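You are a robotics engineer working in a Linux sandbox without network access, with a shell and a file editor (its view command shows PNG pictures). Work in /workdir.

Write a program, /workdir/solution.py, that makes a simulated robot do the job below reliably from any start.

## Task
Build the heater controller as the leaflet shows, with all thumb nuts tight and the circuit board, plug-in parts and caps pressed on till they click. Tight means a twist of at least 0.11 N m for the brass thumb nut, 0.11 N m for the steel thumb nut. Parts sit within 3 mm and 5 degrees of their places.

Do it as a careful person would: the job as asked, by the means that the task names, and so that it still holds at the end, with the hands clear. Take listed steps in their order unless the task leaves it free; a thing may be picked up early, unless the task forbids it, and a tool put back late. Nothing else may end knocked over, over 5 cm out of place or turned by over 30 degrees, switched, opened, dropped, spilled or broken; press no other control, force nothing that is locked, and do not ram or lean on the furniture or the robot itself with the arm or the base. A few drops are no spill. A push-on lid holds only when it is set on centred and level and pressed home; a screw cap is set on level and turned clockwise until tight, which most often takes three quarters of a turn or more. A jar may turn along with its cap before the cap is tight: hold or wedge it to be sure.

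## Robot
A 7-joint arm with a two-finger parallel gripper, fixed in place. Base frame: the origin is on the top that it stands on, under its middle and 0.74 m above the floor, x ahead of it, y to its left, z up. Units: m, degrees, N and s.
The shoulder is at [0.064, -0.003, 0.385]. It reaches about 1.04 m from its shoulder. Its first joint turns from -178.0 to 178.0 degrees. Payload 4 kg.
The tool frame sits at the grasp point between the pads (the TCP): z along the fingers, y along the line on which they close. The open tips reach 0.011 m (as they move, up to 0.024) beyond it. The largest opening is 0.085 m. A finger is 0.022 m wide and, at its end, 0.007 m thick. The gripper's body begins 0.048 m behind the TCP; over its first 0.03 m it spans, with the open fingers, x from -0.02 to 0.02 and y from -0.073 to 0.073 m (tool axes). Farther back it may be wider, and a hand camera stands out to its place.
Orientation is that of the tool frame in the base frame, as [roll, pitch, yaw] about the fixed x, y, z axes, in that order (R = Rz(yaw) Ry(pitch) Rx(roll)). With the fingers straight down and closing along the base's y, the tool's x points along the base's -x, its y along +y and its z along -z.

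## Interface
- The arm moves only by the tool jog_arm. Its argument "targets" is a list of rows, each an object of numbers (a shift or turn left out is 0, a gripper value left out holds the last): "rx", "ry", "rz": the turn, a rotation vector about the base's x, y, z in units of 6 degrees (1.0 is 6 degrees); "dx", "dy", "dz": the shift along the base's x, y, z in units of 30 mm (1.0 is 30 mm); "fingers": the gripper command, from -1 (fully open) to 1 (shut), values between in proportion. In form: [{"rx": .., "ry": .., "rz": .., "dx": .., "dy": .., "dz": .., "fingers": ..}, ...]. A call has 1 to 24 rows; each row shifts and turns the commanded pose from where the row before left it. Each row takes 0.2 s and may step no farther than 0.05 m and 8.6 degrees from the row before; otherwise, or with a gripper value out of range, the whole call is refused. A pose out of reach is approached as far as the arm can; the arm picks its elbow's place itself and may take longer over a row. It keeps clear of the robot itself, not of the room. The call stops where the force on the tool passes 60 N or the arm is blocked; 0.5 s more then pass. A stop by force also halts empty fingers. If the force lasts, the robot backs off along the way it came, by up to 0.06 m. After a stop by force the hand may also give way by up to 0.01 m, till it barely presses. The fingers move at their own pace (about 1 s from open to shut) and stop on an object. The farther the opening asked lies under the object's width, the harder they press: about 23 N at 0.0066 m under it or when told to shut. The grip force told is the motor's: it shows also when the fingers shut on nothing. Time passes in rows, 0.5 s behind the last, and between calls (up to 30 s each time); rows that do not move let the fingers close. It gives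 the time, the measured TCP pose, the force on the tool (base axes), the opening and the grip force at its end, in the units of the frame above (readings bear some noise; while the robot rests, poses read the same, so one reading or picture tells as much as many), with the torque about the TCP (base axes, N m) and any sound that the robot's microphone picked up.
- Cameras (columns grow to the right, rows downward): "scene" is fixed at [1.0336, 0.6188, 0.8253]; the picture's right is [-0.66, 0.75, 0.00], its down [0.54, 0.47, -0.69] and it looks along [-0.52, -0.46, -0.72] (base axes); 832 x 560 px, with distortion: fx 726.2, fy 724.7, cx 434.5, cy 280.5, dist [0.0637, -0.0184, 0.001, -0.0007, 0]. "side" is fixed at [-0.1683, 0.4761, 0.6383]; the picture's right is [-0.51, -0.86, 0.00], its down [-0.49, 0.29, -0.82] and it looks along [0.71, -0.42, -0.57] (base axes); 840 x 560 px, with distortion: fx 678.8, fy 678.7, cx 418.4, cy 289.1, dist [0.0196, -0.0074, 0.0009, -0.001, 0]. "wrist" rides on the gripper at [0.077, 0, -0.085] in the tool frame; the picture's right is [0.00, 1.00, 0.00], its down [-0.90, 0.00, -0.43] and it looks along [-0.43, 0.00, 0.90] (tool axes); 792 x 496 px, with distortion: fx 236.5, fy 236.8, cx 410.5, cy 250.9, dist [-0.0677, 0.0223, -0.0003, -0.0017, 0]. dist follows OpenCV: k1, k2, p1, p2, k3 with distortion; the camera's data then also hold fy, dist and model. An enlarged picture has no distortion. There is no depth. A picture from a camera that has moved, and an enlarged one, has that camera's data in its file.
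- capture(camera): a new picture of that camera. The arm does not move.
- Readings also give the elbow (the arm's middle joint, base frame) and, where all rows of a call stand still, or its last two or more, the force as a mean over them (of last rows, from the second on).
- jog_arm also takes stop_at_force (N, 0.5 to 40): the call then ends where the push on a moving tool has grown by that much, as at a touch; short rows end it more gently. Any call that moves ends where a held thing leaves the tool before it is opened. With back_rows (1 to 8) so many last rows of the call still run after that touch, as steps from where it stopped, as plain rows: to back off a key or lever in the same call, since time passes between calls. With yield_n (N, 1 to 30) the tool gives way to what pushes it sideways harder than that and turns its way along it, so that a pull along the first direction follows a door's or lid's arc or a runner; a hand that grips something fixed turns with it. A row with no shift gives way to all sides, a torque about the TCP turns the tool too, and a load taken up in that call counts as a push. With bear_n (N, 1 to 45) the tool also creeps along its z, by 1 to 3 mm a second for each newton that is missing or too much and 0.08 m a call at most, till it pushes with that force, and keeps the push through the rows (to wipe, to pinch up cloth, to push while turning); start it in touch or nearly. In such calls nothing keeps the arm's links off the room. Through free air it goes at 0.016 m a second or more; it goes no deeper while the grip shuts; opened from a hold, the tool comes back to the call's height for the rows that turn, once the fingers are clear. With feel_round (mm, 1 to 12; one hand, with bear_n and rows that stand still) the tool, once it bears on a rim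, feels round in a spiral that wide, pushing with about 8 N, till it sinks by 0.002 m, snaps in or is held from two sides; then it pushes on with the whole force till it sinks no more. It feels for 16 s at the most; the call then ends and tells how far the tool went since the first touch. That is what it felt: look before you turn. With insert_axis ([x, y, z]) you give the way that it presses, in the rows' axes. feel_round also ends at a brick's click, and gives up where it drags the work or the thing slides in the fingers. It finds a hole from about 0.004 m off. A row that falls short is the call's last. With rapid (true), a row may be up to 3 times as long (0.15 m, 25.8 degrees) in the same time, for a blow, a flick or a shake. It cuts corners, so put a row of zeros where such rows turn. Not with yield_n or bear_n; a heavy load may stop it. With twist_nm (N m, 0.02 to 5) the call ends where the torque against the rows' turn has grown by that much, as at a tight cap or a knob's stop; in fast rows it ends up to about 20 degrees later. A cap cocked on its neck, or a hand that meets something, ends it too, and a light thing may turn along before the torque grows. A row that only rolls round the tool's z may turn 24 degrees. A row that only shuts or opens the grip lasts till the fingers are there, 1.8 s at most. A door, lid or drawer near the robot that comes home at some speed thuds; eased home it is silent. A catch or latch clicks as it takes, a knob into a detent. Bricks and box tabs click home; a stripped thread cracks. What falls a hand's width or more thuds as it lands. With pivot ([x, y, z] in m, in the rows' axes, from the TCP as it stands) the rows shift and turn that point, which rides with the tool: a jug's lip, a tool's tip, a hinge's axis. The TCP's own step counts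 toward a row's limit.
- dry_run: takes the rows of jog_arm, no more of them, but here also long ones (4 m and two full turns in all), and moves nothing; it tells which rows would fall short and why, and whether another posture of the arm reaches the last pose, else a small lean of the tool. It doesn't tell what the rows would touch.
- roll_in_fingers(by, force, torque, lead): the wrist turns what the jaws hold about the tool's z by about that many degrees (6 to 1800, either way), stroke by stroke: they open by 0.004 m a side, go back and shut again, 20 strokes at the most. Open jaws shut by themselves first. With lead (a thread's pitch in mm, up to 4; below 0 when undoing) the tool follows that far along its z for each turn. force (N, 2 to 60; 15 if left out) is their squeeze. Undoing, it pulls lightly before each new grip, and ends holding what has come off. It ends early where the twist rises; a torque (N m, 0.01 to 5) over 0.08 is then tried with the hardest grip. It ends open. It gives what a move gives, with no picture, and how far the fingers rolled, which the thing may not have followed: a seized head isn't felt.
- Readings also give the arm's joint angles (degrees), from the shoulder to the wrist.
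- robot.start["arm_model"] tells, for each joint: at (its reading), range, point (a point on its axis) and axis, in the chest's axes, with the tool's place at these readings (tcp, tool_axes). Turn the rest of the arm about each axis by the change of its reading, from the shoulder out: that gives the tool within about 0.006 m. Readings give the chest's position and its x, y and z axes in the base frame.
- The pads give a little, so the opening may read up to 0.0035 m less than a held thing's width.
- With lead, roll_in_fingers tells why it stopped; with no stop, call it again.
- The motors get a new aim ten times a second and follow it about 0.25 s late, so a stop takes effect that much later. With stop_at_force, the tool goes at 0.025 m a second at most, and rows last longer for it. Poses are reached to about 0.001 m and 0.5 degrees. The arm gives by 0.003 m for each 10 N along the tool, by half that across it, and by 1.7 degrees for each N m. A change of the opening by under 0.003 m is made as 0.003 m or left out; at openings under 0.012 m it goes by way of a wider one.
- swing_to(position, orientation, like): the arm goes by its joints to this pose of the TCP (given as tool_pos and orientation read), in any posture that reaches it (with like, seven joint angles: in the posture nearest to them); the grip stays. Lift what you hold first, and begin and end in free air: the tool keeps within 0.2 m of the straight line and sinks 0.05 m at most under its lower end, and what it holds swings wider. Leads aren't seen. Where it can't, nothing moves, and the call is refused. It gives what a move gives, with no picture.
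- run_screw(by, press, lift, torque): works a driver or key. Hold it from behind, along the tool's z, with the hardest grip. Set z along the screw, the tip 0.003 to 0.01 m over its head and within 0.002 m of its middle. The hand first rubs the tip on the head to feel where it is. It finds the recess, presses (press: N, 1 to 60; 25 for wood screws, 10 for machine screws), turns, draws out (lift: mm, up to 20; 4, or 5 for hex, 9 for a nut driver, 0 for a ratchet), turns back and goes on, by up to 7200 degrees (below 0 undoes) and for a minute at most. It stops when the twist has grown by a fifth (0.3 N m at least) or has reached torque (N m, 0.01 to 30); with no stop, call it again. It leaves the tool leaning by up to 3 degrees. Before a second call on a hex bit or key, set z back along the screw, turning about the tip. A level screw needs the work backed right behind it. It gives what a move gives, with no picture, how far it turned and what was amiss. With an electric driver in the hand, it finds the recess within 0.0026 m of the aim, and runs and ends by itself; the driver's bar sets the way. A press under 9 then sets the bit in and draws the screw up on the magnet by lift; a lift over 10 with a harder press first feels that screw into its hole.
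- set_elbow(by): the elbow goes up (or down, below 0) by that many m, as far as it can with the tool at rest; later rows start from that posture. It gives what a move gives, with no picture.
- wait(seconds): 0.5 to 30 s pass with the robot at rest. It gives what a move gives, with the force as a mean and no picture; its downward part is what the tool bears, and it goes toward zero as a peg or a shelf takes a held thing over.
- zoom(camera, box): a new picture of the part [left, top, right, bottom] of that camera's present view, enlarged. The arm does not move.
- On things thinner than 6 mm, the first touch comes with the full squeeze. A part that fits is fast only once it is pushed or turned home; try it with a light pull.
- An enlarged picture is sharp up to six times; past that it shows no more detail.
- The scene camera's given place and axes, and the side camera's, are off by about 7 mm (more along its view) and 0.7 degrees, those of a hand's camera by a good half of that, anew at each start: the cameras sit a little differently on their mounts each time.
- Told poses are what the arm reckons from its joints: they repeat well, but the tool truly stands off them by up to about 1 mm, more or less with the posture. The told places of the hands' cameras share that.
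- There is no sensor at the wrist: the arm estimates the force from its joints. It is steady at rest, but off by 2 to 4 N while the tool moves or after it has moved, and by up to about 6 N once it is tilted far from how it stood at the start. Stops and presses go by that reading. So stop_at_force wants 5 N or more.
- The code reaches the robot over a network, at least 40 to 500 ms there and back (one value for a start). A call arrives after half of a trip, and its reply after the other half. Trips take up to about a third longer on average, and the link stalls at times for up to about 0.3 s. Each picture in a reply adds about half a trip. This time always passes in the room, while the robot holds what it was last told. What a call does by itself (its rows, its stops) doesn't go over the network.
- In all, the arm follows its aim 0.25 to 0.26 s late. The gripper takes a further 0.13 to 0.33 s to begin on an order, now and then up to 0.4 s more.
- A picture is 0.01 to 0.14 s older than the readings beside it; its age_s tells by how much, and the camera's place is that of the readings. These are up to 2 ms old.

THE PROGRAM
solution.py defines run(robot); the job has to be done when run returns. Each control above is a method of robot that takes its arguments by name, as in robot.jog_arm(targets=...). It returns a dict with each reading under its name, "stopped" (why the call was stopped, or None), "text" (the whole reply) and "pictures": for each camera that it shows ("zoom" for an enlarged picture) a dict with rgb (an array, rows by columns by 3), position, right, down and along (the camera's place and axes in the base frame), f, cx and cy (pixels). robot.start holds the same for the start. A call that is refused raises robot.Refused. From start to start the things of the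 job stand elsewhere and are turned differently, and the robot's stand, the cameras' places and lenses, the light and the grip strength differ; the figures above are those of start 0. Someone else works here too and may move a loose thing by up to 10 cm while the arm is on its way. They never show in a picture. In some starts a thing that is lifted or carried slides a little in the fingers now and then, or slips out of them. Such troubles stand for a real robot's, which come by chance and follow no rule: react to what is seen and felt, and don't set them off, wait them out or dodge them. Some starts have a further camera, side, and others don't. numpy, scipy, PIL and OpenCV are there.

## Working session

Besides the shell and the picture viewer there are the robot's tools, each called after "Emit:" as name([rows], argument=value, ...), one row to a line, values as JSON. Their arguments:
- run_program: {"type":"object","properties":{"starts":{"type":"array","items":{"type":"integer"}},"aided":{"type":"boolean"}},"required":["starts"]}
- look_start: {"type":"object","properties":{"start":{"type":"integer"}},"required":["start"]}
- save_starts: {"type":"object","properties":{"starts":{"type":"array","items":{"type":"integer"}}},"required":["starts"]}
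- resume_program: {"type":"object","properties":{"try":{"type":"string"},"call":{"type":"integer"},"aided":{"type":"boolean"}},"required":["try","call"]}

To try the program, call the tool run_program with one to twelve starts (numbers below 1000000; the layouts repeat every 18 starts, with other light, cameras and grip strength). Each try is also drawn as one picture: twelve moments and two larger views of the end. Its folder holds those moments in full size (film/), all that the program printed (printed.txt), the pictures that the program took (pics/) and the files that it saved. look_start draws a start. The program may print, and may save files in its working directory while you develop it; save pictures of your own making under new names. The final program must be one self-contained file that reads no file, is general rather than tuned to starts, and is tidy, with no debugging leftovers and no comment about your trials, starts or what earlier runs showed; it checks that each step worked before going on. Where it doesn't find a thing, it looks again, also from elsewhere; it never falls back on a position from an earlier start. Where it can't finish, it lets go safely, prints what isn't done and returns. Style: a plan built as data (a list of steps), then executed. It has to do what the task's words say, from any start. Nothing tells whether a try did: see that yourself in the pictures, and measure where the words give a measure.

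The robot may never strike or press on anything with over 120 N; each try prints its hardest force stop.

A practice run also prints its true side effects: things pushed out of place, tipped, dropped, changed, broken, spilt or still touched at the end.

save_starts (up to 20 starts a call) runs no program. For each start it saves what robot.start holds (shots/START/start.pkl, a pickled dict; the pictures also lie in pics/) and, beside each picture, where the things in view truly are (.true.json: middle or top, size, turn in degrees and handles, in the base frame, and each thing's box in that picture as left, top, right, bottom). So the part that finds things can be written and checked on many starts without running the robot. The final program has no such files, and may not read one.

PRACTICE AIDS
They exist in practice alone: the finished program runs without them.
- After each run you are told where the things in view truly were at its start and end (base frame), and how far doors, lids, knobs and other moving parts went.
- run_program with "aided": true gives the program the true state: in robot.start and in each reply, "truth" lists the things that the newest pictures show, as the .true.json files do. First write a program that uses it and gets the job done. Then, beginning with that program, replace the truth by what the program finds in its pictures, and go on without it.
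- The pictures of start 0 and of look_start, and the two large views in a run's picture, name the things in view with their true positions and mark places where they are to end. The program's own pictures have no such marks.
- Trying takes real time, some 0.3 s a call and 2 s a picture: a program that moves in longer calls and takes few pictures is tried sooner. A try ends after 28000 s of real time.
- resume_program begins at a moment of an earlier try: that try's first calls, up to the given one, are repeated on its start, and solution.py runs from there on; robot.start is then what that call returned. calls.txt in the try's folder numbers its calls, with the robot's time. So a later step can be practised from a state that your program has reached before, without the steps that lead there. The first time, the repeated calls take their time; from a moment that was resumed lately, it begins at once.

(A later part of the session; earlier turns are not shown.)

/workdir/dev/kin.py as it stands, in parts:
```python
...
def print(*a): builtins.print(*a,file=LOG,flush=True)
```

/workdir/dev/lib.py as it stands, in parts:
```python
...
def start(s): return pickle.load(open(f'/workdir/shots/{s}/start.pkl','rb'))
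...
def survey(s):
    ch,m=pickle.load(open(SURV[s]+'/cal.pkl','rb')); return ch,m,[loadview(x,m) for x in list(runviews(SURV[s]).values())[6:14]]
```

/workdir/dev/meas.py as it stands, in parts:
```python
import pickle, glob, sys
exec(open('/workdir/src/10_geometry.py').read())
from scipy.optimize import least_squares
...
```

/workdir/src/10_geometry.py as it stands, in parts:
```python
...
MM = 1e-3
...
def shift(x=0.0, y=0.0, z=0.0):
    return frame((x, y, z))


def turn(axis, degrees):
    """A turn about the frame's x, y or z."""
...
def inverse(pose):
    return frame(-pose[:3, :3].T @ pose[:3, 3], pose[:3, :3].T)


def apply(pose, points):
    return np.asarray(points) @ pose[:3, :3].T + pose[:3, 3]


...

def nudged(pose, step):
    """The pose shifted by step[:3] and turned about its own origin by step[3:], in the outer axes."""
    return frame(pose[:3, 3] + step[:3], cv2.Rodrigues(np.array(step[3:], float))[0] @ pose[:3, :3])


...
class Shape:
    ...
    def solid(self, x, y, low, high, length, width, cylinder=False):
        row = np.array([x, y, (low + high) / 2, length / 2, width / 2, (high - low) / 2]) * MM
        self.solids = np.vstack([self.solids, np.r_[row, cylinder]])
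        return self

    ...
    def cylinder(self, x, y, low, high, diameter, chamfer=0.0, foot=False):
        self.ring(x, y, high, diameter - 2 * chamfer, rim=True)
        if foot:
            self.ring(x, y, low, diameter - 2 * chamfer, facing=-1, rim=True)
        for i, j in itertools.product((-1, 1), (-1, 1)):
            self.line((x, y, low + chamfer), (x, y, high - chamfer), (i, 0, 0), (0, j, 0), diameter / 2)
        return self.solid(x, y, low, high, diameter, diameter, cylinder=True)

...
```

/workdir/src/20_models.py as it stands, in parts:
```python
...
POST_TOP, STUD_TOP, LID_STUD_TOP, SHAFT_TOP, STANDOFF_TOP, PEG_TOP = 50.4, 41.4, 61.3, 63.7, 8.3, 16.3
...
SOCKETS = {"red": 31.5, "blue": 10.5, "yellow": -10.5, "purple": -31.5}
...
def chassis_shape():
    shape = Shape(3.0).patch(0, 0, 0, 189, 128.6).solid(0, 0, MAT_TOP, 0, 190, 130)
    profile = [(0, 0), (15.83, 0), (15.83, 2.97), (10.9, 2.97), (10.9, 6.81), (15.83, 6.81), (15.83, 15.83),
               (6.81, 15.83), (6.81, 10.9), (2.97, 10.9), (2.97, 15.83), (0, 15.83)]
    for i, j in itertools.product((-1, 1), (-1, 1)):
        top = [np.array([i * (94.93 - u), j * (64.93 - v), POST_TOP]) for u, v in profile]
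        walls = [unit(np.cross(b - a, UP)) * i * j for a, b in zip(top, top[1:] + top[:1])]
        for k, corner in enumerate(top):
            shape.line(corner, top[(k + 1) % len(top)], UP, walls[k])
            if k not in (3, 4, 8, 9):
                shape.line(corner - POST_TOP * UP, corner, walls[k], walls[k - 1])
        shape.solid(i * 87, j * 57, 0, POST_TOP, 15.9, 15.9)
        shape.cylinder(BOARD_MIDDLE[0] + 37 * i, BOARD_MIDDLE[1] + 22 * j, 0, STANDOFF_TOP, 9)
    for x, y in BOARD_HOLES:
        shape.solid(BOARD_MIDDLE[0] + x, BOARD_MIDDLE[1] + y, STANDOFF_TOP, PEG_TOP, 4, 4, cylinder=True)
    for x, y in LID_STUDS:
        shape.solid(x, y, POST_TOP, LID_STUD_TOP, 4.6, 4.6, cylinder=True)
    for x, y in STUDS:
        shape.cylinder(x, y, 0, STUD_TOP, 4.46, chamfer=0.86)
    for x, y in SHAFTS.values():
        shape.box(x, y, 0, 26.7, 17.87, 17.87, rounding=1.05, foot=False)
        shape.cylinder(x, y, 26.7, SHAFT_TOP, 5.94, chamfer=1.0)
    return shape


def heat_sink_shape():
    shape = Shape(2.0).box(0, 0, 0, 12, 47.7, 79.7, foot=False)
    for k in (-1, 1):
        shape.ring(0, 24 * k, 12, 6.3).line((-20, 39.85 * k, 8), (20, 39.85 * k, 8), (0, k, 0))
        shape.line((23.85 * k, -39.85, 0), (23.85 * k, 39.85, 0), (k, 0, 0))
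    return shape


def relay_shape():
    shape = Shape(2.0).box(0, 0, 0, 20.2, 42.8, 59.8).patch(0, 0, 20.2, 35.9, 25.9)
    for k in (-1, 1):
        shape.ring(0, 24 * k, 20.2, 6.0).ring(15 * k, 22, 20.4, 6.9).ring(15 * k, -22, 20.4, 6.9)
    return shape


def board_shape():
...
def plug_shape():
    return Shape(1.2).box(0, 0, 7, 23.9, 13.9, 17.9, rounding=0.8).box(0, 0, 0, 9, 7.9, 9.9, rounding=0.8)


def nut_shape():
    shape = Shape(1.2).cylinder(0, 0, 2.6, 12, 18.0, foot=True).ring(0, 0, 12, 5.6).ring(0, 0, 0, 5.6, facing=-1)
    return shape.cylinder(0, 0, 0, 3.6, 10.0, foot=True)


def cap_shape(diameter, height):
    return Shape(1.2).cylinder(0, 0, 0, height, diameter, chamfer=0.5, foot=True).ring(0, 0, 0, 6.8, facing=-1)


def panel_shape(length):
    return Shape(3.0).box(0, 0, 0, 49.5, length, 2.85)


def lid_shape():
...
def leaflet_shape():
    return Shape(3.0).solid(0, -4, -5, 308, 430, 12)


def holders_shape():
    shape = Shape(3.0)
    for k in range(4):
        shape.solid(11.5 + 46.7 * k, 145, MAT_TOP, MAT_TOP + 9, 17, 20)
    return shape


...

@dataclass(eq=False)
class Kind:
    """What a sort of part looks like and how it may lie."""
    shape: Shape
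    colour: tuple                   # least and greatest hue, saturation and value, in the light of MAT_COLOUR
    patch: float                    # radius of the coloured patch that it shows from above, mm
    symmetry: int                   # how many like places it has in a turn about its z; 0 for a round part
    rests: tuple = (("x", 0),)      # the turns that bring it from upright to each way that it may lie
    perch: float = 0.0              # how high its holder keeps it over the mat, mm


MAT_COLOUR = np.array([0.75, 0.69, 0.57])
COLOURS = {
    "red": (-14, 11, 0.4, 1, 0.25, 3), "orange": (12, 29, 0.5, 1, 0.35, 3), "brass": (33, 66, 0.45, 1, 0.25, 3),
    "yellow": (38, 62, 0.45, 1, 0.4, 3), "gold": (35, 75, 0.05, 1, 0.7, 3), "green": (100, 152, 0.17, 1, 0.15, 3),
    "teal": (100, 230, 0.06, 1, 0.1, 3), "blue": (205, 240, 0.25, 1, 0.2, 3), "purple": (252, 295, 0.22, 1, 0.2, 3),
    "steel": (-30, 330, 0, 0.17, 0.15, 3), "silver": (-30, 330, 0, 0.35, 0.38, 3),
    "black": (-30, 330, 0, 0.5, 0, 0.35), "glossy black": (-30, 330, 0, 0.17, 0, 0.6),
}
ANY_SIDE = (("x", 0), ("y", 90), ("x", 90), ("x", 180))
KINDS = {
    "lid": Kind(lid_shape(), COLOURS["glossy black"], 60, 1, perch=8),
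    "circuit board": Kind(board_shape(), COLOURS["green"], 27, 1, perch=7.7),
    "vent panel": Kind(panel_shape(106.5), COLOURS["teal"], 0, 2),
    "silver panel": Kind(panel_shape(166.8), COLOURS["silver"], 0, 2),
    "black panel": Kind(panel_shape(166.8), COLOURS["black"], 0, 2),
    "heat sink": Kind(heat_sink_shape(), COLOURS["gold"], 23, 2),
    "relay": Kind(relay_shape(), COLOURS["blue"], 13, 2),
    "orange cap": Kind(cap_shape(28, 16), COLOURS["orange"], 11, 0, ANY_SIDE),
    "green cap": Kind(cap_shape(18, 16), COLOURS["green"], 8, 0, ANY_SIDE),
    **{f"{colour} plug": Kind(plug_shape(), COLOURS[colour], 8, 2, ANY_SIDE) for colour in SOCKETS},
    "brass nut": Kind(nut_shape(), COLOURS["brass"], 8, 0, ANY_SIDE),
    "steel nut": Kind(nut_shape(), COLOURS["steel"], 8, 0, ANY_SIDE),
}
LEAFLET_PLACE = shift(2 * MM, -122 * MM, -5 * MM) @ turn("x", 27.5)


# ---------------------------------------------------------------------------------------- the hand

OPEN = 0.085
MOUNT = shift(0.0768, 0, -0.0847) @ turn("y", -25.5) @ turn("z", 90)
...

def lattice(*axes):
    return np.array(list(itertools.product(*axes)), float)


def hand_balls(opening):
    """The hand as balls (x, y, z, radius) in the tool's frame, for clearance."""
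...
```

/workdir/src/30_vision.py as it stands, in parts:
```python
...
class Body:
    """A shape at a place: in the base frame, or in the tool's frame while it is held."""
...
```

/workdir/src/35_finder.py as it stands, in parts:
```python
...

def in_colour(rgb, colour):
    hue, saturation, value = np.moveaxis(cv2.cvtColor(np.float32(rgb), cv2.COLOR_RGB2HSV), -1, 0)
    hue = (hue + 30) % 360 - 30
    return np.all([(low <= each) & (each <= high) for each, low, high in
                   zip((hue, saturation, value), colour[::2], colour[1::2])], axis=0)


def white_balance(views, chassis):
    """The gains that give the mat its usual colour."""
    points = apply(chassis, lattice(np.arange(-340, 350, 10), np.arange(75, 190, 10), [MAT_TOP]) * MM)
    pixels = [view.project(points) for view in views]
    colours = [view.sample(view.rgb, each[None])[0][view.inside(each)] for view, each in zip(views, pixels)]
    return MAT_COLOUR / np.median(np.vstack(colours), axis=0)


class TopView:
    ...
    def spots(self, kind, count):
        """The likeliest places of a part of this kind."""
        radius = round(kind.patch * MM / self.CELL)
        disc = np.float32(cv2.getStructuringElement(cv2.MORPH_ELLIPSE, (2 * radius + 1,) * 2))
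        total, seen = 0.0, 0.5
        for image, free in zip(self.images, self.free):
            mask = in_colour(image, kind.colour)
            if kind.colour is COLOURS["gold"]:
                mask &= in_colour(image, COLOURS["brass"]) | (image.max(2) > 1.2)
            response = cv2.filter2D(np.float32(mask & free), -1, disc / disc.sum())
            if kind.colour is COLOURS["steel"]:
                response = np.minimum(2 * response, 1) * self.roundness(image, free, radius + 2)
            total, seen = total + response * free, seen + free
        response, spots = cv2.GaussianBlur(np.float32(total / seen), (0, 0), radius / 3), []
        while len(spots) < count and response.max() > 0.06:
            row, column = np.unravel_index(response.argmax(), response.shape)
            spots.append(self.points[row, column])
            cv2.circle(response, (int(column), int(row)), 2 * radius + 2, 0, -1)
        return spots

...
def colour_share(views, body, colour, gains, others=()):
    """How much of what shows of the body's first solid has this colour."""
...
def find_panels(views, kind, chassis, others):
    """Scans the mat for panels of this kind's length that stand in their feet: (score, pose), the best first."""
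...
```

```bash
cd /workdir && ls runs | tail -20; python3 dev/truth.py | head -70; python3 - <<'E'
import pickle
s=pickle.load(open('shots/0/start.pkl','rb')); print(s['text'][:3000])
E
```

```text
002_start0
003_start0
004_start0
005_start0
006_start0
007_start1
007_start10
007_start11
007_start13
007_start14
007_start15
007_start2
007_start3
007_start4
007_start7
007_start8
007_start9
--0 ang 0.0 lidyaw -180.0 d 0.4717 robot in mat [0. 0.] lid [0.76, -0.045, 0.027] pcb [0.322, 0.13, 0.024]
gold(0.882,0.109,0.017 y-100 t14) white(0.759,0.179,0.021 y172 t0) silver(0.287,-0.051,0.036 y-180 t2) black(0.287,-0.109,0.036 y-180 t2) teal(0.307,0.056,0.036 y-180 t2) teal(0.267,0.003,0.036 y-180 t2) black(0.760,-0.045,0.027 y-180 t0) brass(0.398,-0.087,0.017 y-86 t0) brass(0.281,0.201,0.006 y33 t0) green(0.322,0.130,0.024 y-180 t0) red(0.393,-0.044,0.018 y-136 t90) blue(0.756,0.107,0.018 y-72 t90) yellow(0.509,0.099,0.018 y-100 t90) purple(0.394,0.127,0.018 y-38 t90) steel(0.427,0.170,0.017 y115 t0) steel(0.352,0.183,0.017 y116 t0)
--1 ang 0.0 lidyaw -180.0 d 0.4717 robot in mat [-0.05  0.05] lid [0.81, -0.095, 0.027] pcb [0.372, 0.08, 0.024]
gold(0.833,0.168,0.017 y99 t0) white(0.741,0.163,0.021 y-40 t0) silver(0.287,-0.051,0.036 y-180 t2) black(0.287,-0.109,0.036 y-180 t2) teal(0.307,0.056,0.036 y-180 t2) teal(0.267,0.003,0.036 y-180 t2) black(0.760,-0.045,0.027 y-180 t0) brass(0.283,0.198,0.008 y-154 t43) brass(0.416,0.130,0.017 y163 t0) green(0.322,0.130,0.024 y-180 t0) red(0.641,0.058,0.018 y79 t90) blue(0.525,0.175,0.018 y-16 t90) yellow(0.682,0.095,0.018 y-161 t90) purple(0.548,0.097,0.018 y161 t90) steel(0.470,0.096,0.017 y-178 t0) steel(0.215,0.076,0.017 y35 t0)
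--2 ang -44.9 lidyaw 135.0 d 0.4717 robot in mat [-0.001 -0.249] lid [0.683, -0.392, 0.027] pcb [0.496, 0.041, 0.024]
gold(0.856,0.111,0.017 y-19 t0) white(0.742,0.146,0.021 y-18 t0) brass(0.216,0.183,0.017 y144 t0) brass(0.152,0.047,0.006 y-128 t0) red(0.384,0.072,0.018 y21 t90) blue(0.388,0.106,0.018 y114 t90) yellow(0.655,0.178,0.018 y52 t90) purple(0.453,0.204,0.011 y68 t90) steel(0.250,-0.155,0.017 y-52 t0) steel(0.169,0.204,0.008 y189 t90)
--3 ang 0.0 lidyaw -180.0 d 0.4717 robot in mat [ 0.   -0.05] lid [0.76, 0.005, 0.027] pcb [0.322, 0.18, 0.024]
gold(0.865,0.114,0.017 y61 t0) white(0.767,0.127,0.021 y-86 t0) brass(0.400,0.074,0.017 y37 t0) brass(0.256,0.149,0.017 y-22 t0) red(0.716,0.181,0.018 y35 t90) blue(0.761,0.184,0.018 y68 t90) yellow(0.202,0.206,0.009 y113 t90) purple(0.418,0.204,0.009 y102 t59) steel(0.264,-0.179,0.017 y123 t0) steel(0.305,0.203,0.008 y176 t90)
--4 ang 0.0 lidyaw -180.0 d 0.4717 robot in mat [ 0.   -0.05] lid [0.76, 0.005, 0.027] pcb [0.322, 0.18, 0.024]
gold(0.848,0.111,0.017 y-13 t0) white(0.747,0.115,0.021 y-180 t0) brass(0.145,0.153,0.008 y97 t90) brass(0.503,0.207,0.008 y-176 t90) red(0.592,0.101,0.018 y174 t90) blue(0.703,0.092,0.018 y8 t90) yellow(0.719,0.179,0.018 y-25 t90) purple(0.451,0.127,0.018 y-75 t90) steel(0.511,0.085,0.017 y137 t0) steel(0.397,-0.008,0.017 y60 t0)
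--5 ang -0.0 lidyaw -180.0 d 0.4717 robot in mat [ 0.   -0.15] lid [0.76, 0.105, 0.027] pcb [0.322, 0.28, 0.024]
gold(0.864,0.075,0.017 y-81 t0) white(0.715,0.074,0.021 y-86 t0) brass(0.175,-0.035,0.017 y116 t0) brass(0.234,0.089,0.017 y138 t0) red(0.814,0.126,0.018 y88 t90) blue(0.476,0.156,0.018 y-154 t90) yellow(0.259,0.027,0.018 y-18 t90) purple(0.351,-0.012,0.018 y2 t90) steel(0.525,0.176,0.017 y-116 t0) steel(0.404,-0.041,0.017 y88 t0)
--6 ang -44.9 lidyaw 135.0 d 0.4717 robot in mat [-0.001 -0.249] lid [0.683, -0.392, 0.027] pcb [0.496, 0.041, 0.024]
gold(0.868,0.098,0.017 y117 t0) white(0.748,0.159,0.021 y156 t0) brass(0.234,0.171,0.017 y86 t0) brass(0.155,0.003,0.008 y-88 t90) red(0.721,0.055,0.018 y22 t90) blue(0.491,0.103,0.018 y-99 t90) yellow(0.660,0.075,0.018 y-124 t90) purple(0.784,0.056,0.018 y-126 t90) steel(0.533,0.097,0.017 y158 t0) steel(0.347,0.004,0.017 y220 t0)
--7 ang -0.0 lidyaw -180.0 d 0.4717 robot in mat [ 0.  -0.1] lid [0.76, 0.055, 0.027] pcb [0.322, 0.23, 0.024]
gold(0.861,0.135,0.017 y-125 t0) white(0.747,0.115,0.021 y-180 t0) brass(0.196,0.199,0.006 y68 t0) brass(0.445,0.113,0.017 y158 t0) red(0.676,0.057,0.018 y-123 t90) blue(0.627,0.185,0.018 y103 t90) yellow(0.494,0.082,0.018 y-8 t90) purple(0.892,0.055,0.010 y0 t52) steel(0.500,0.181,0.017 y-179 t0) steel(0.197,0.060,0.017 y126 t0)
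--8 ang 0.0 lidyaw 180.0 d 0.4717 robot in mat [ 0.   -0.05] lid [0.76, 0.005, 0.027] pcb [0.322, 0.18, 0.024]
gold(0.872,0.164,0.017 y171 t0) white(0.716,0.079,0.021 y52 t0) brass(0.399,0.181,0.017 y142 t0) brass(0.184,0.183,0.017 y-32 t0) red(0.536,0.181,0.018 y0 t90) blue(0.693,0.168,0.018 y151 t90) yellow(0.610,0.077,0.018 y-177 t90) purple(0.550,0.144,0.018 y-77 t90) steel(0.153,0.140,0.008 y-81 t43) steel(0.247,0.203,0.008 y175 t90)
--9 ang -45.0 lidyaw 135.0 d 0.4713 robot in mat [-0.05  0.1 ] lid [0.47, -0.675, 0.027] pcb [0.284, -0.242, 0.024]
gold(0.863,0.118,0.017 y-135 t0) white(0.738,0.159,0.021 y13 t0) brass(0.177,-0.106,0.017 y162 t0) brass(0.150,-0.048,0.008 y89 t90) red(0.700,0.094,0.018 y-99 t90) blue(0.458,0.128,0.018 y-30 t90) yellow(0.609,0.100,0.018 y29 t90) purple(0.657,0.203,0.007 y130 t90) steel(0.462,0.080,0.017 y-119 t0) steel(0.231,0.206,0.008 y175 t90)
--10 ang -45.0 lidyaw 135.0 d 0.4713 robot in mat [-0.   -0.15] lid [0.612, -0.463, 0.027] pcb [0.426, -0.03, 0.024]
gold(0.829,0.153,0.017 y-45 t0) white(0.727,0.076,0.021 y-129 t0) brass(0.476,0.091,0.017 y54 t0) brass(0.374,0.197,0.008 y2 t90) red(0.714,0.145,0.018 y174 t90) blue(0.617,0.084,0.018 y-100 t90) yellow(0.661,0.077,0.018 y-80 t90) purple(0.544,0.118,0.018 y20 t90) steel(0.283,-0.156,0.017 y-39 t0) steel(0.182,0.036,0.017 y135 t0)
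--11 ang -90.0 lidyaw 90.0 d 0.4717 robot in mat [ 0.7  -0.45] lid [0.405, -0.06, 0.027] pcb [0.58, 0.378, 0.024]
gold(0.888,0.097,0.015 y52 t12) white(0.789,0.155,0.021 y158 t0) brass(0.439,0.202,0.008 y-3 t90) brass(0.179,0.026,0.017 y107 t0) red(0.302,0.204,0.009 y90 t90) blue(0.729,0.085,0.018 y-52 t90) yellow(0.594,0.187,0.018 y96 t90) purple(0.664,0.093,0.018 y-89 t90) steel(0.453,0.080,0.017 y-88 t0) steel(0.259,-0.168,0.017 y233 t0)
--12 ang -0.0 lidyaw -180.0 d 0.4717 robot in mat [ 0.   -0.15] lid [0.76, 0.105, 0.027] pcb [0.322, 0.28, 0.024]
gold(0.847,0.145,0.017 y55 t0) white(0.753,0.083,0.021 y-10 t0) brass(0.396,0.050,0.017 y137 t0) brass(0.251,0.090,0.017 y126 t0) red(0.563,0.094,0.018 y113 t90) blue(0.713,0.173,0.018 y-98 t90) yellow(0.665,0.178,0.018 y-14 t90) purple(0.480,0.107,0.018 y-105 t90) steel(0.552,0.153,0.017 y32 t0) steel(0.370,-0.000,0.017 y-158 t0)
--13 ang -0.0 lidyaw -180.0 d 0.4717 robot in mat [ 0.   -0.15] lid [0.76, 0.105, 0.027] pcb [0.322, 0.28, 0.024]
gold(0.864,0.131,0.017 y57 t0) white(0.668,0.076,0.021 y-92 t0) brass(0.148,-0.011,0.008 y-100 t90) brass(0.204,0.050,0.017 y-91 t0) red(0.507,0.146,0.018 y101 t90) blue(0.652,0.202,0.007 y81 t90) yellow(0.556,0.170,0.018 y-166 t90) purple(0.715,0.166,0.018 y90 t90) steel(0.429,0.092,0.017 y-60 t0) steel(0.271,-0.156,0.017 y-132 t0)
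--14 ang -45.0 lidyaw 135.0 d 0.4713 robot in mat [-0.   -0.15] lid [0.612, -0.463, 0.027] pcb [0.426, -0.03, 0.024]
gold(0.875,0.109,0.017 y97 t0) white(0.718,0.079,0.021 y-44 t0) brass(0.187,0.057,0.017 y92 t0) brass(0.249,0.120,0.017 y73 t0) red(0.532,0.171,0.018 y222 t90) blue(0.393,0.072,0.018 y91 t90) yellow(0.645,0.069,0.018 y-24 t90) purple(0.394,0.146,0.018 y-70 t90) steel(0.438,0.166,0.017 y130 t0) steel(0.393,0.022,0.017 y55 t0)
--15 ang -0.0 lidyaw -180.0 d 0.4717 robot in mat [ 0.   -0.15] lid [0.76, 0.105, 0.027] pcb [0.322, 0.28, 0.024]
gold(0.839,0.149,0.017 y49 t0) white(0.621,0.185,0.021 y78 t0) brass(0.428,0.085,0.017 y-21 t0) brass(0.174,0.155,0.017 y55 t0) red(0.515,-0.106,0.018 y161 t90) blue(0.744,0.154,0.018 y-152 t90) yellow(0.492,0.098,0.018 y-91 t90) purple(0.693,0.173,0.018 y106 t90) steel(0.178,-0.084,0.017 y-153 t0) steel(0.135,0.021,0.006 y-130 t180)
--16 ang 0.0 lidyaw -180.0 d 0.4717 robot in mat [-0.05 -0.05] lid [0.81, 0.005, 0.027] pcb [0.372, 0.18, 0.024]
gold(0.874,0.086,0.017 y127 t0) white(0.773,0.105,0.021 y114 t0) brass(0.457,0.118,0.017 y157 t0) brass(0.189,0.203,0.008 y4 t90) red(0.358,-0.001,0.018 y14 t90) blue(0.615,0.175,0.018 y4 t90) yellow(0.228,0.070,0.018 y116 t90) purple(0.620,0.092,0.018 y74 t90) steel(0.183,-0.083,0.017 y-24 t0) steel(0.506,0.097,0.017 y77 t0)
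--17 ang 0.0 lidyaw -180.0 d 0.4717 robot in mat [-0.05  0.  ] lid [0.81, -0.045, 0.027] pcb [0.372, 0.13, 0.024]
gold(0.796,0.147,0.017 y166 t0) white(0.704,0.100,0.021 y135 t0) brass(0.401,-0.013,0.017 y93 t0) brass(0.400,0.049,0.017 y-68 t0) red(0.234,0.156,0.018 y-83 t90) blue(0.654,0.173,0.018 y158 t90) yellow(0.447,0.084,0.018 y-76 t90) purple(0.586,0.080,0.018 y-28 t90) steel(0.534,0.089,0.017 y-112 t0) steel(0.271,-0.142,0.017 y-73 t0)
{'purple sensor module', 'red fuse', 'blue timer module', 'yellow capacitor', 'steel thumb nut', 'black mains panel', 'brass thumb nut', 'black controller lid', 'silver socket panel', 'gold heat sink', 'teal vent panel', 'white relay', 'green circuit board'}
clock: 0.0
tool_pos: [0.3454, 0.4271, 0.2978]
orientation: [180.0, 0.0, 180.0]
ft_force: [0.0, 0.0, 0.0]
moment: [0.0, 0.0, 0.0]
width: 0.0851
gripper_force: 0.0
joint angles: [51.1, 33.3, -8.3, 81.6, 5.0, 65.5, 119.9]
elbow: [0.209, 0.1762, 0.7371]
chest position: [-0.0001, 0.0001, 0.3848]
chest axes: [[1.0, 0.0, 0.0], [0.0, 1.0, 0.0], [0.0, 0.0, 1.0]]
```

View /workdir/start0/pics/000_scene.png

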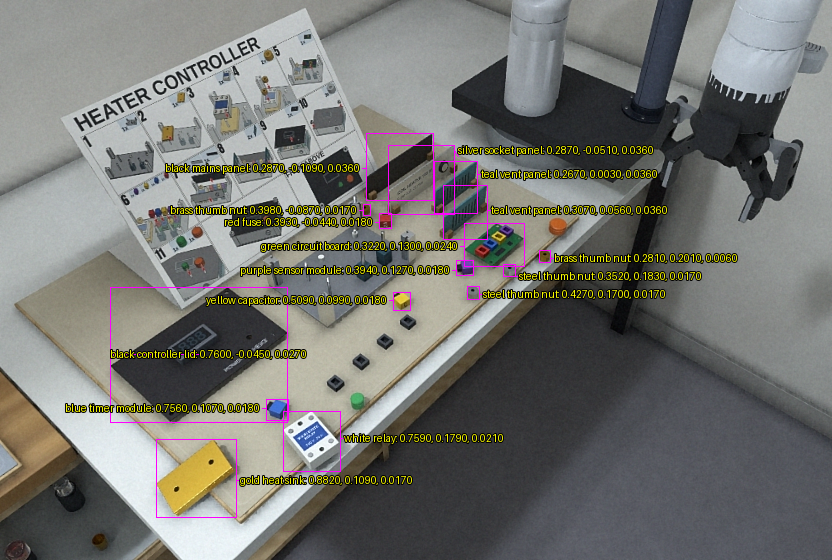

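```bash
cd /workdir && python3 - <<'E'
import re
p='src/20_models.py'; s=open(p).read()
s=s.replace('''        shape.solid(x, y, POST_TOP, LID_STUD_TOP, 4.6, 4.6, cylinder=True)
''','''        shape.cylinder(x, y, POST_TOP, LID_STUD_TOP, 4.46, chamfer=0.86)
''')
old=s[s.index('@dataclass(eq=False)\nclass Kind'):s.index('LEAFLET_PLACE =')]
new='''@dataclass(eq=False)
class Pinch:
    """Two opposite faces to hold a part by. Its frame lies midway between them, with y across."""
    pose: np.ndarray
    width: float
    patch: np.ndarray               # points where the pads may bear


def pinches(centre, width, length, height, yaws, roll=0):
    """Pinches across the faces of this size round the centre, all in mm."""
    patch = lattice(np.linspace(-0.5, 0.5, 9) * length, [0], np.linspace(-0.5, 0.5, 9) * height) * MM
    return [Pinch(shift(*np.array(centre) * MM) @ turn("z", yaw) @ turn("x", roll), width * MM, patch) for yaw in yaws]


def round_pinches(diameter, low, high):
    return (pinches((0, 0, (low + high) / 2), diameter, 6, high - low, range(0, 360, 15))
            + pinches((0, 0, high / 2), high, 8, 8, [0], 90) + pinches((0, 0, high / 2), high, 8, 8, [0], -90))


@dataclass(eq=False)
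class Kind:
    """What a sort of part looks like, how it may lie and how it can be held."""
    shape: Shape
    colour: str
    patch: float                    # radius of the coloured patch that it shows from above, mm
    symmetry: int                   # how many like places it has in a turn about its z; 0 for a round part
    pinches: list
    rests: tuple = (("x", 0),)      # the turns that bring it from upright to each way that it may lie
    perch: float = 0.0              # how high its holder keeps it over the mat, mm


MAT_COLOUR = np.array([0.75, 0.69, 0.57])
COLOURS = {    # least and greatest hue, saturation and value, in the light in which the mat has MAT_COLOUR
    "red": (-14, 11, 0.4, 1, 0.25, 3), "orange": (12, 29, 0.5, 1, 0.35, 3), "brass": (33, 66, 0.45, 1, 0.25, 3),
    "yellow": (38, 62, 0.45, 1, 0.4, 3), "gold": (35, 75, 0.05, 1, 0.7, 3), "green": (100, 152, 0.17, 1, 0.15, 3),
    "teal": (100, 230, 0.06, 1, 0.1, 3), "blue": (205, 240, 0.25, 1, 0.2, 3), "purple": (252, 295, 0.22, 1, 0.2, 3),
    "steel": (-30, 330, 0, 0.17, 0.15, 3), "silver": (-30, 330, 0, 0.35, 0.38, 3),
    "black": (-30, 330, 0, 0.5, 0, 0.35), "glossy black": (-30, 330, 0, 0.17, 0, 0.6),
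}
ALONG, ACROSS = (0, 180), (90, 270)
ANY_SIDE = (("x", 0), ("y", 90), ("x", 90), ("x", 180))
PANEL_PINCHES = pinches((0, 0, 39.5), 2.85, 22, 20, ALONG)
PLUG_PINCHES = (pinches((0, 0, 15.5), 17.9, 12, 15, ALONG) + pinches((0, 0, 15.5), 13.9, 16, 15, ACROSS)
                + pinches((0, 0, 12), 23.9, 7, 9, [0], 90) + pinches((0, 0, 12), 23.9, 7, 9, [0], -90))
KINDS = {
    "lid": Kind(lid_shape(), "glossy black", 60, 1, pinches((2, -8, 10), 29.2, 22, 14, ALONG), perch=8),
    "circuit board": Kind(board_shape(), "green", 27, 1, pinches((0, 0, 6.3), 17.75, 22, 9, ALONG), perch=7.7),
    "vent panel": Kind(panel_shape(106.5), "teal", 0, 2, PANEL_PINCHES),
    "silver panel": Kind(panel_shape(166.8), "silver", 0, 1, PANEL_PINCHES),
    "black panel": Kind(panel_shape(166.8), "black", 0, 1, PANEL_PINCHES),
    "heat sink": Kind(heat_sink_shape(), "gold", 23, 2, pinches((0, 0, 6), 47.7, 50, 12, ACROSS)),
    "relay": Kind(relay_shape(), "blue", 13, 2,
                  pinches((0, 0, 12), 42.8, 30, 16, ACROSS) + pinches((0, 0, 12), 59.8, 30, 16, ALONG)),
    "orange cap": Kind(cap_shape(28, 16), "orange", 11, 0, round_pinches(28, 0, 16), ANY_SIDE),
    "green cap": Kind(cap_shape(18, 16), "green", 8, 0, round_pinches(18, 0, 16), ANY_SIDE),
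    **{f"{colour} plug": Kind(plug_shape(), colour, 8, 2, PLUG_PINCHES, ANY_SIDE) for colour in SOCKETS},
    "brass nut": Kind(nut_shape(), "brass", 8, 0, round_pinches(18, 2.6, 12), ANY_SIDE),
    "steel nut": Kind(nut_shape(), "steel", 8, 0, round_pinches(18, 2.6, 12), ANY_SIDE),
}
'''
s=s.replace(old,new)
lat='''def lattice(*axes):
    return np.array(list(itertools.product(*axes)), float)


'''
s=s.replace(lat,'')
open(p,'w').write(s)
p='src/10_geometry.py'; s=open(p).read()
s=s.replace('def nudged(pose, step):',lat+'def nudged(pose, step):')
open(p,'w').write(s)
p='src/35_finder.py'; s=open(p).read()
s=s.replace('''def in_colour(rgb, colour):
    hue,''','''def in_colour(rgb, name):
    colour = COLOURS[name]
    hue,''')
s=s.replace('kind.colour is COLOURS["gold"]','kind.colour == "gold"').replace('in_colour(image, COLOURS["brass"])','in_colour(image, "brass")').replace('kind.colour is COLOURS["steel"]','kind.colour == "steel"')
open(p,'w').write(s)
E
cat > dev/t_vent.py <<'E'
exec(open('/workdir/dev/lib.py').read())
for s in (3,7,10,14,0):
    ch,m,V=survey(s); g=white_balance(V,ch); known=[Body(chassis_shape(),ch),Body(holders_shape(),ch),Body(leaflet_shape(),ch@LEAFLET_PLACE)]
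    for name in ('silver panel','vent panel'):
        k=KINDS[name]
        R=find_panels(V,k,ch,known)
        print(s,name,[(round(sc,2),(apply(inverse(ch),p[:3,3])[:2]*1e3).round().tolist(),[round(float(colour_share(V,Body(k.shape,p),c,g,known)),2) for c in ('teal','silver','black')]) for sc,p in R[:4]])
E
OMP_NUM_THREADS=1 python3 dev/t_vent.py
```

```text
3 silver panel [(np.float64(0.84), [-235.0, -43.0], [0.0, 0.91, 0.07]), (np.float64(0.75), [-235.0, -98.0], [0.0, 0.0, 0.99]), (np.float64(0.67), [-245.0, 65.0], [0.63, 0.33, 0.65]), (np.float64(0.62), [-285.0, 12.0], [0.54, 0.37, 0.62])]
3 vent panel [(np.float64(0.86), [-255.0, 12.0], [0.3, 0.0, 1.0]), (np.float64(0.84), [-215.0, 65.0], [0.41, 0.0, 0.98]), (np.float64(0.73), [-205.0, -43.0], [0.0, 0.95, 0.03]), (np.float64(0.66), [-264.0, -43.0], [0.0, 0.77, 0.16])]
7 silver panel [(np.float64(0.83), [-236.0, -99.0], [0.0, 0.03, 0.82]), (np.float64(0.74), [-236.0, -44.0], [0.0, 0.92, 0.07]), (np.float64(0.54), [-180.0, -99.0], [0.0, 0.13, 0.67]), (np.float64(0.52), [-285.0, 11.0], [0.32, 0.33, 0.66])]
7 vent panel [(np.float64(0.75), [-255.0, 11.0], [0.21, 0.0, 1.0]), (np.float64(0.7), [-206.0, -99.0], [0.0, 0.01, 0.84]), (np.float64(0.68), [-216.0, 64.0], [0.39, 0.0, 0.97]), (np.float64(0.63), [-206.0, -44.0], [0.0, 0.99, 0.0])]
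10 silver panel [(np.float64(0.86), [-235.0, -99.0], [0.0, 0.02, 0.8]), (np.float64(0.82), [-235.0, -44.0], [0.0, 0.93, 0.06]), (np.float64(0.66), [-245.0, 65.0], [0.5, 0.42, 0.55]), (np.float64(0.61), [-285.0, 11.0], [0.31, 0.32, 0.65])]
10 vent panel [(np.float64(0.88), [-215.0, 64.0], [0.47, 0.07, 0.85]), (np.float64(0.84), [-255.0, 11.0], [0.29, 0.0, 0.99]), (np.float64(0.68), [-205.0, -98.0], [0.0, 0.03, 0.83]), (np.float64(0.68), [-205.0, -43.0], [0.0, 0.99, 0.0])]
14 silver panel [(np.float64(0.85), [-236.0, -98.0], [0.0, 0.04, 0.73]), (np.float64(0.85), [-236.0, -43.0], [0.0, 0.92, 0.06]), (np.float64(0.64), [-246.0, 65.0], [0.5, 0.35, 0.61]), (np.float64(0.61), [-286.0, 12.0], [0.34, 0.33, 0.64])]
14 vent panel [(np.float64(0.86), [-215.0, 65.0], [0.39, 0.0, 0.97]), (np.float64(0.85), [-255.0, 12.0], [0.21, 0.0, 0.95]), (np.float64(0.69), [-206.0, -98.0], [0.0, 0.05, 0.73]), (np.float64(0.66), [-266.0, -42.0], [0.0, 0.87, 0.13])]
0 silver panel [(np.float64(0.85), [-235.0, -43.0], [0.0, 0.92, 0.05]), (np.float64(0.77), [-235.0, -98.0], [0.0, 0.01, 0.98]), (np.float64(0.67), [-245.0, 65.0], [0.62, 0.34, 0.64]), (np.float64(0.62), [-285.0, 12.0], [0.59, 0.36, 0.63])]
0 vent panel [(np.float64(0.88), [-215.0, 65.0], [0.43, 0.01, 0.97]), (np.float64(0.85), [-255.0, 12.0], [0.37, 0.0, 1.0]), (np.float64(0.72), [-205.0, -43.0], [0.0, 0.98, 0.01]), (np.float64(0.58), [-205.0, -99.0], [0.0, 0.01, 0.98])]
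```

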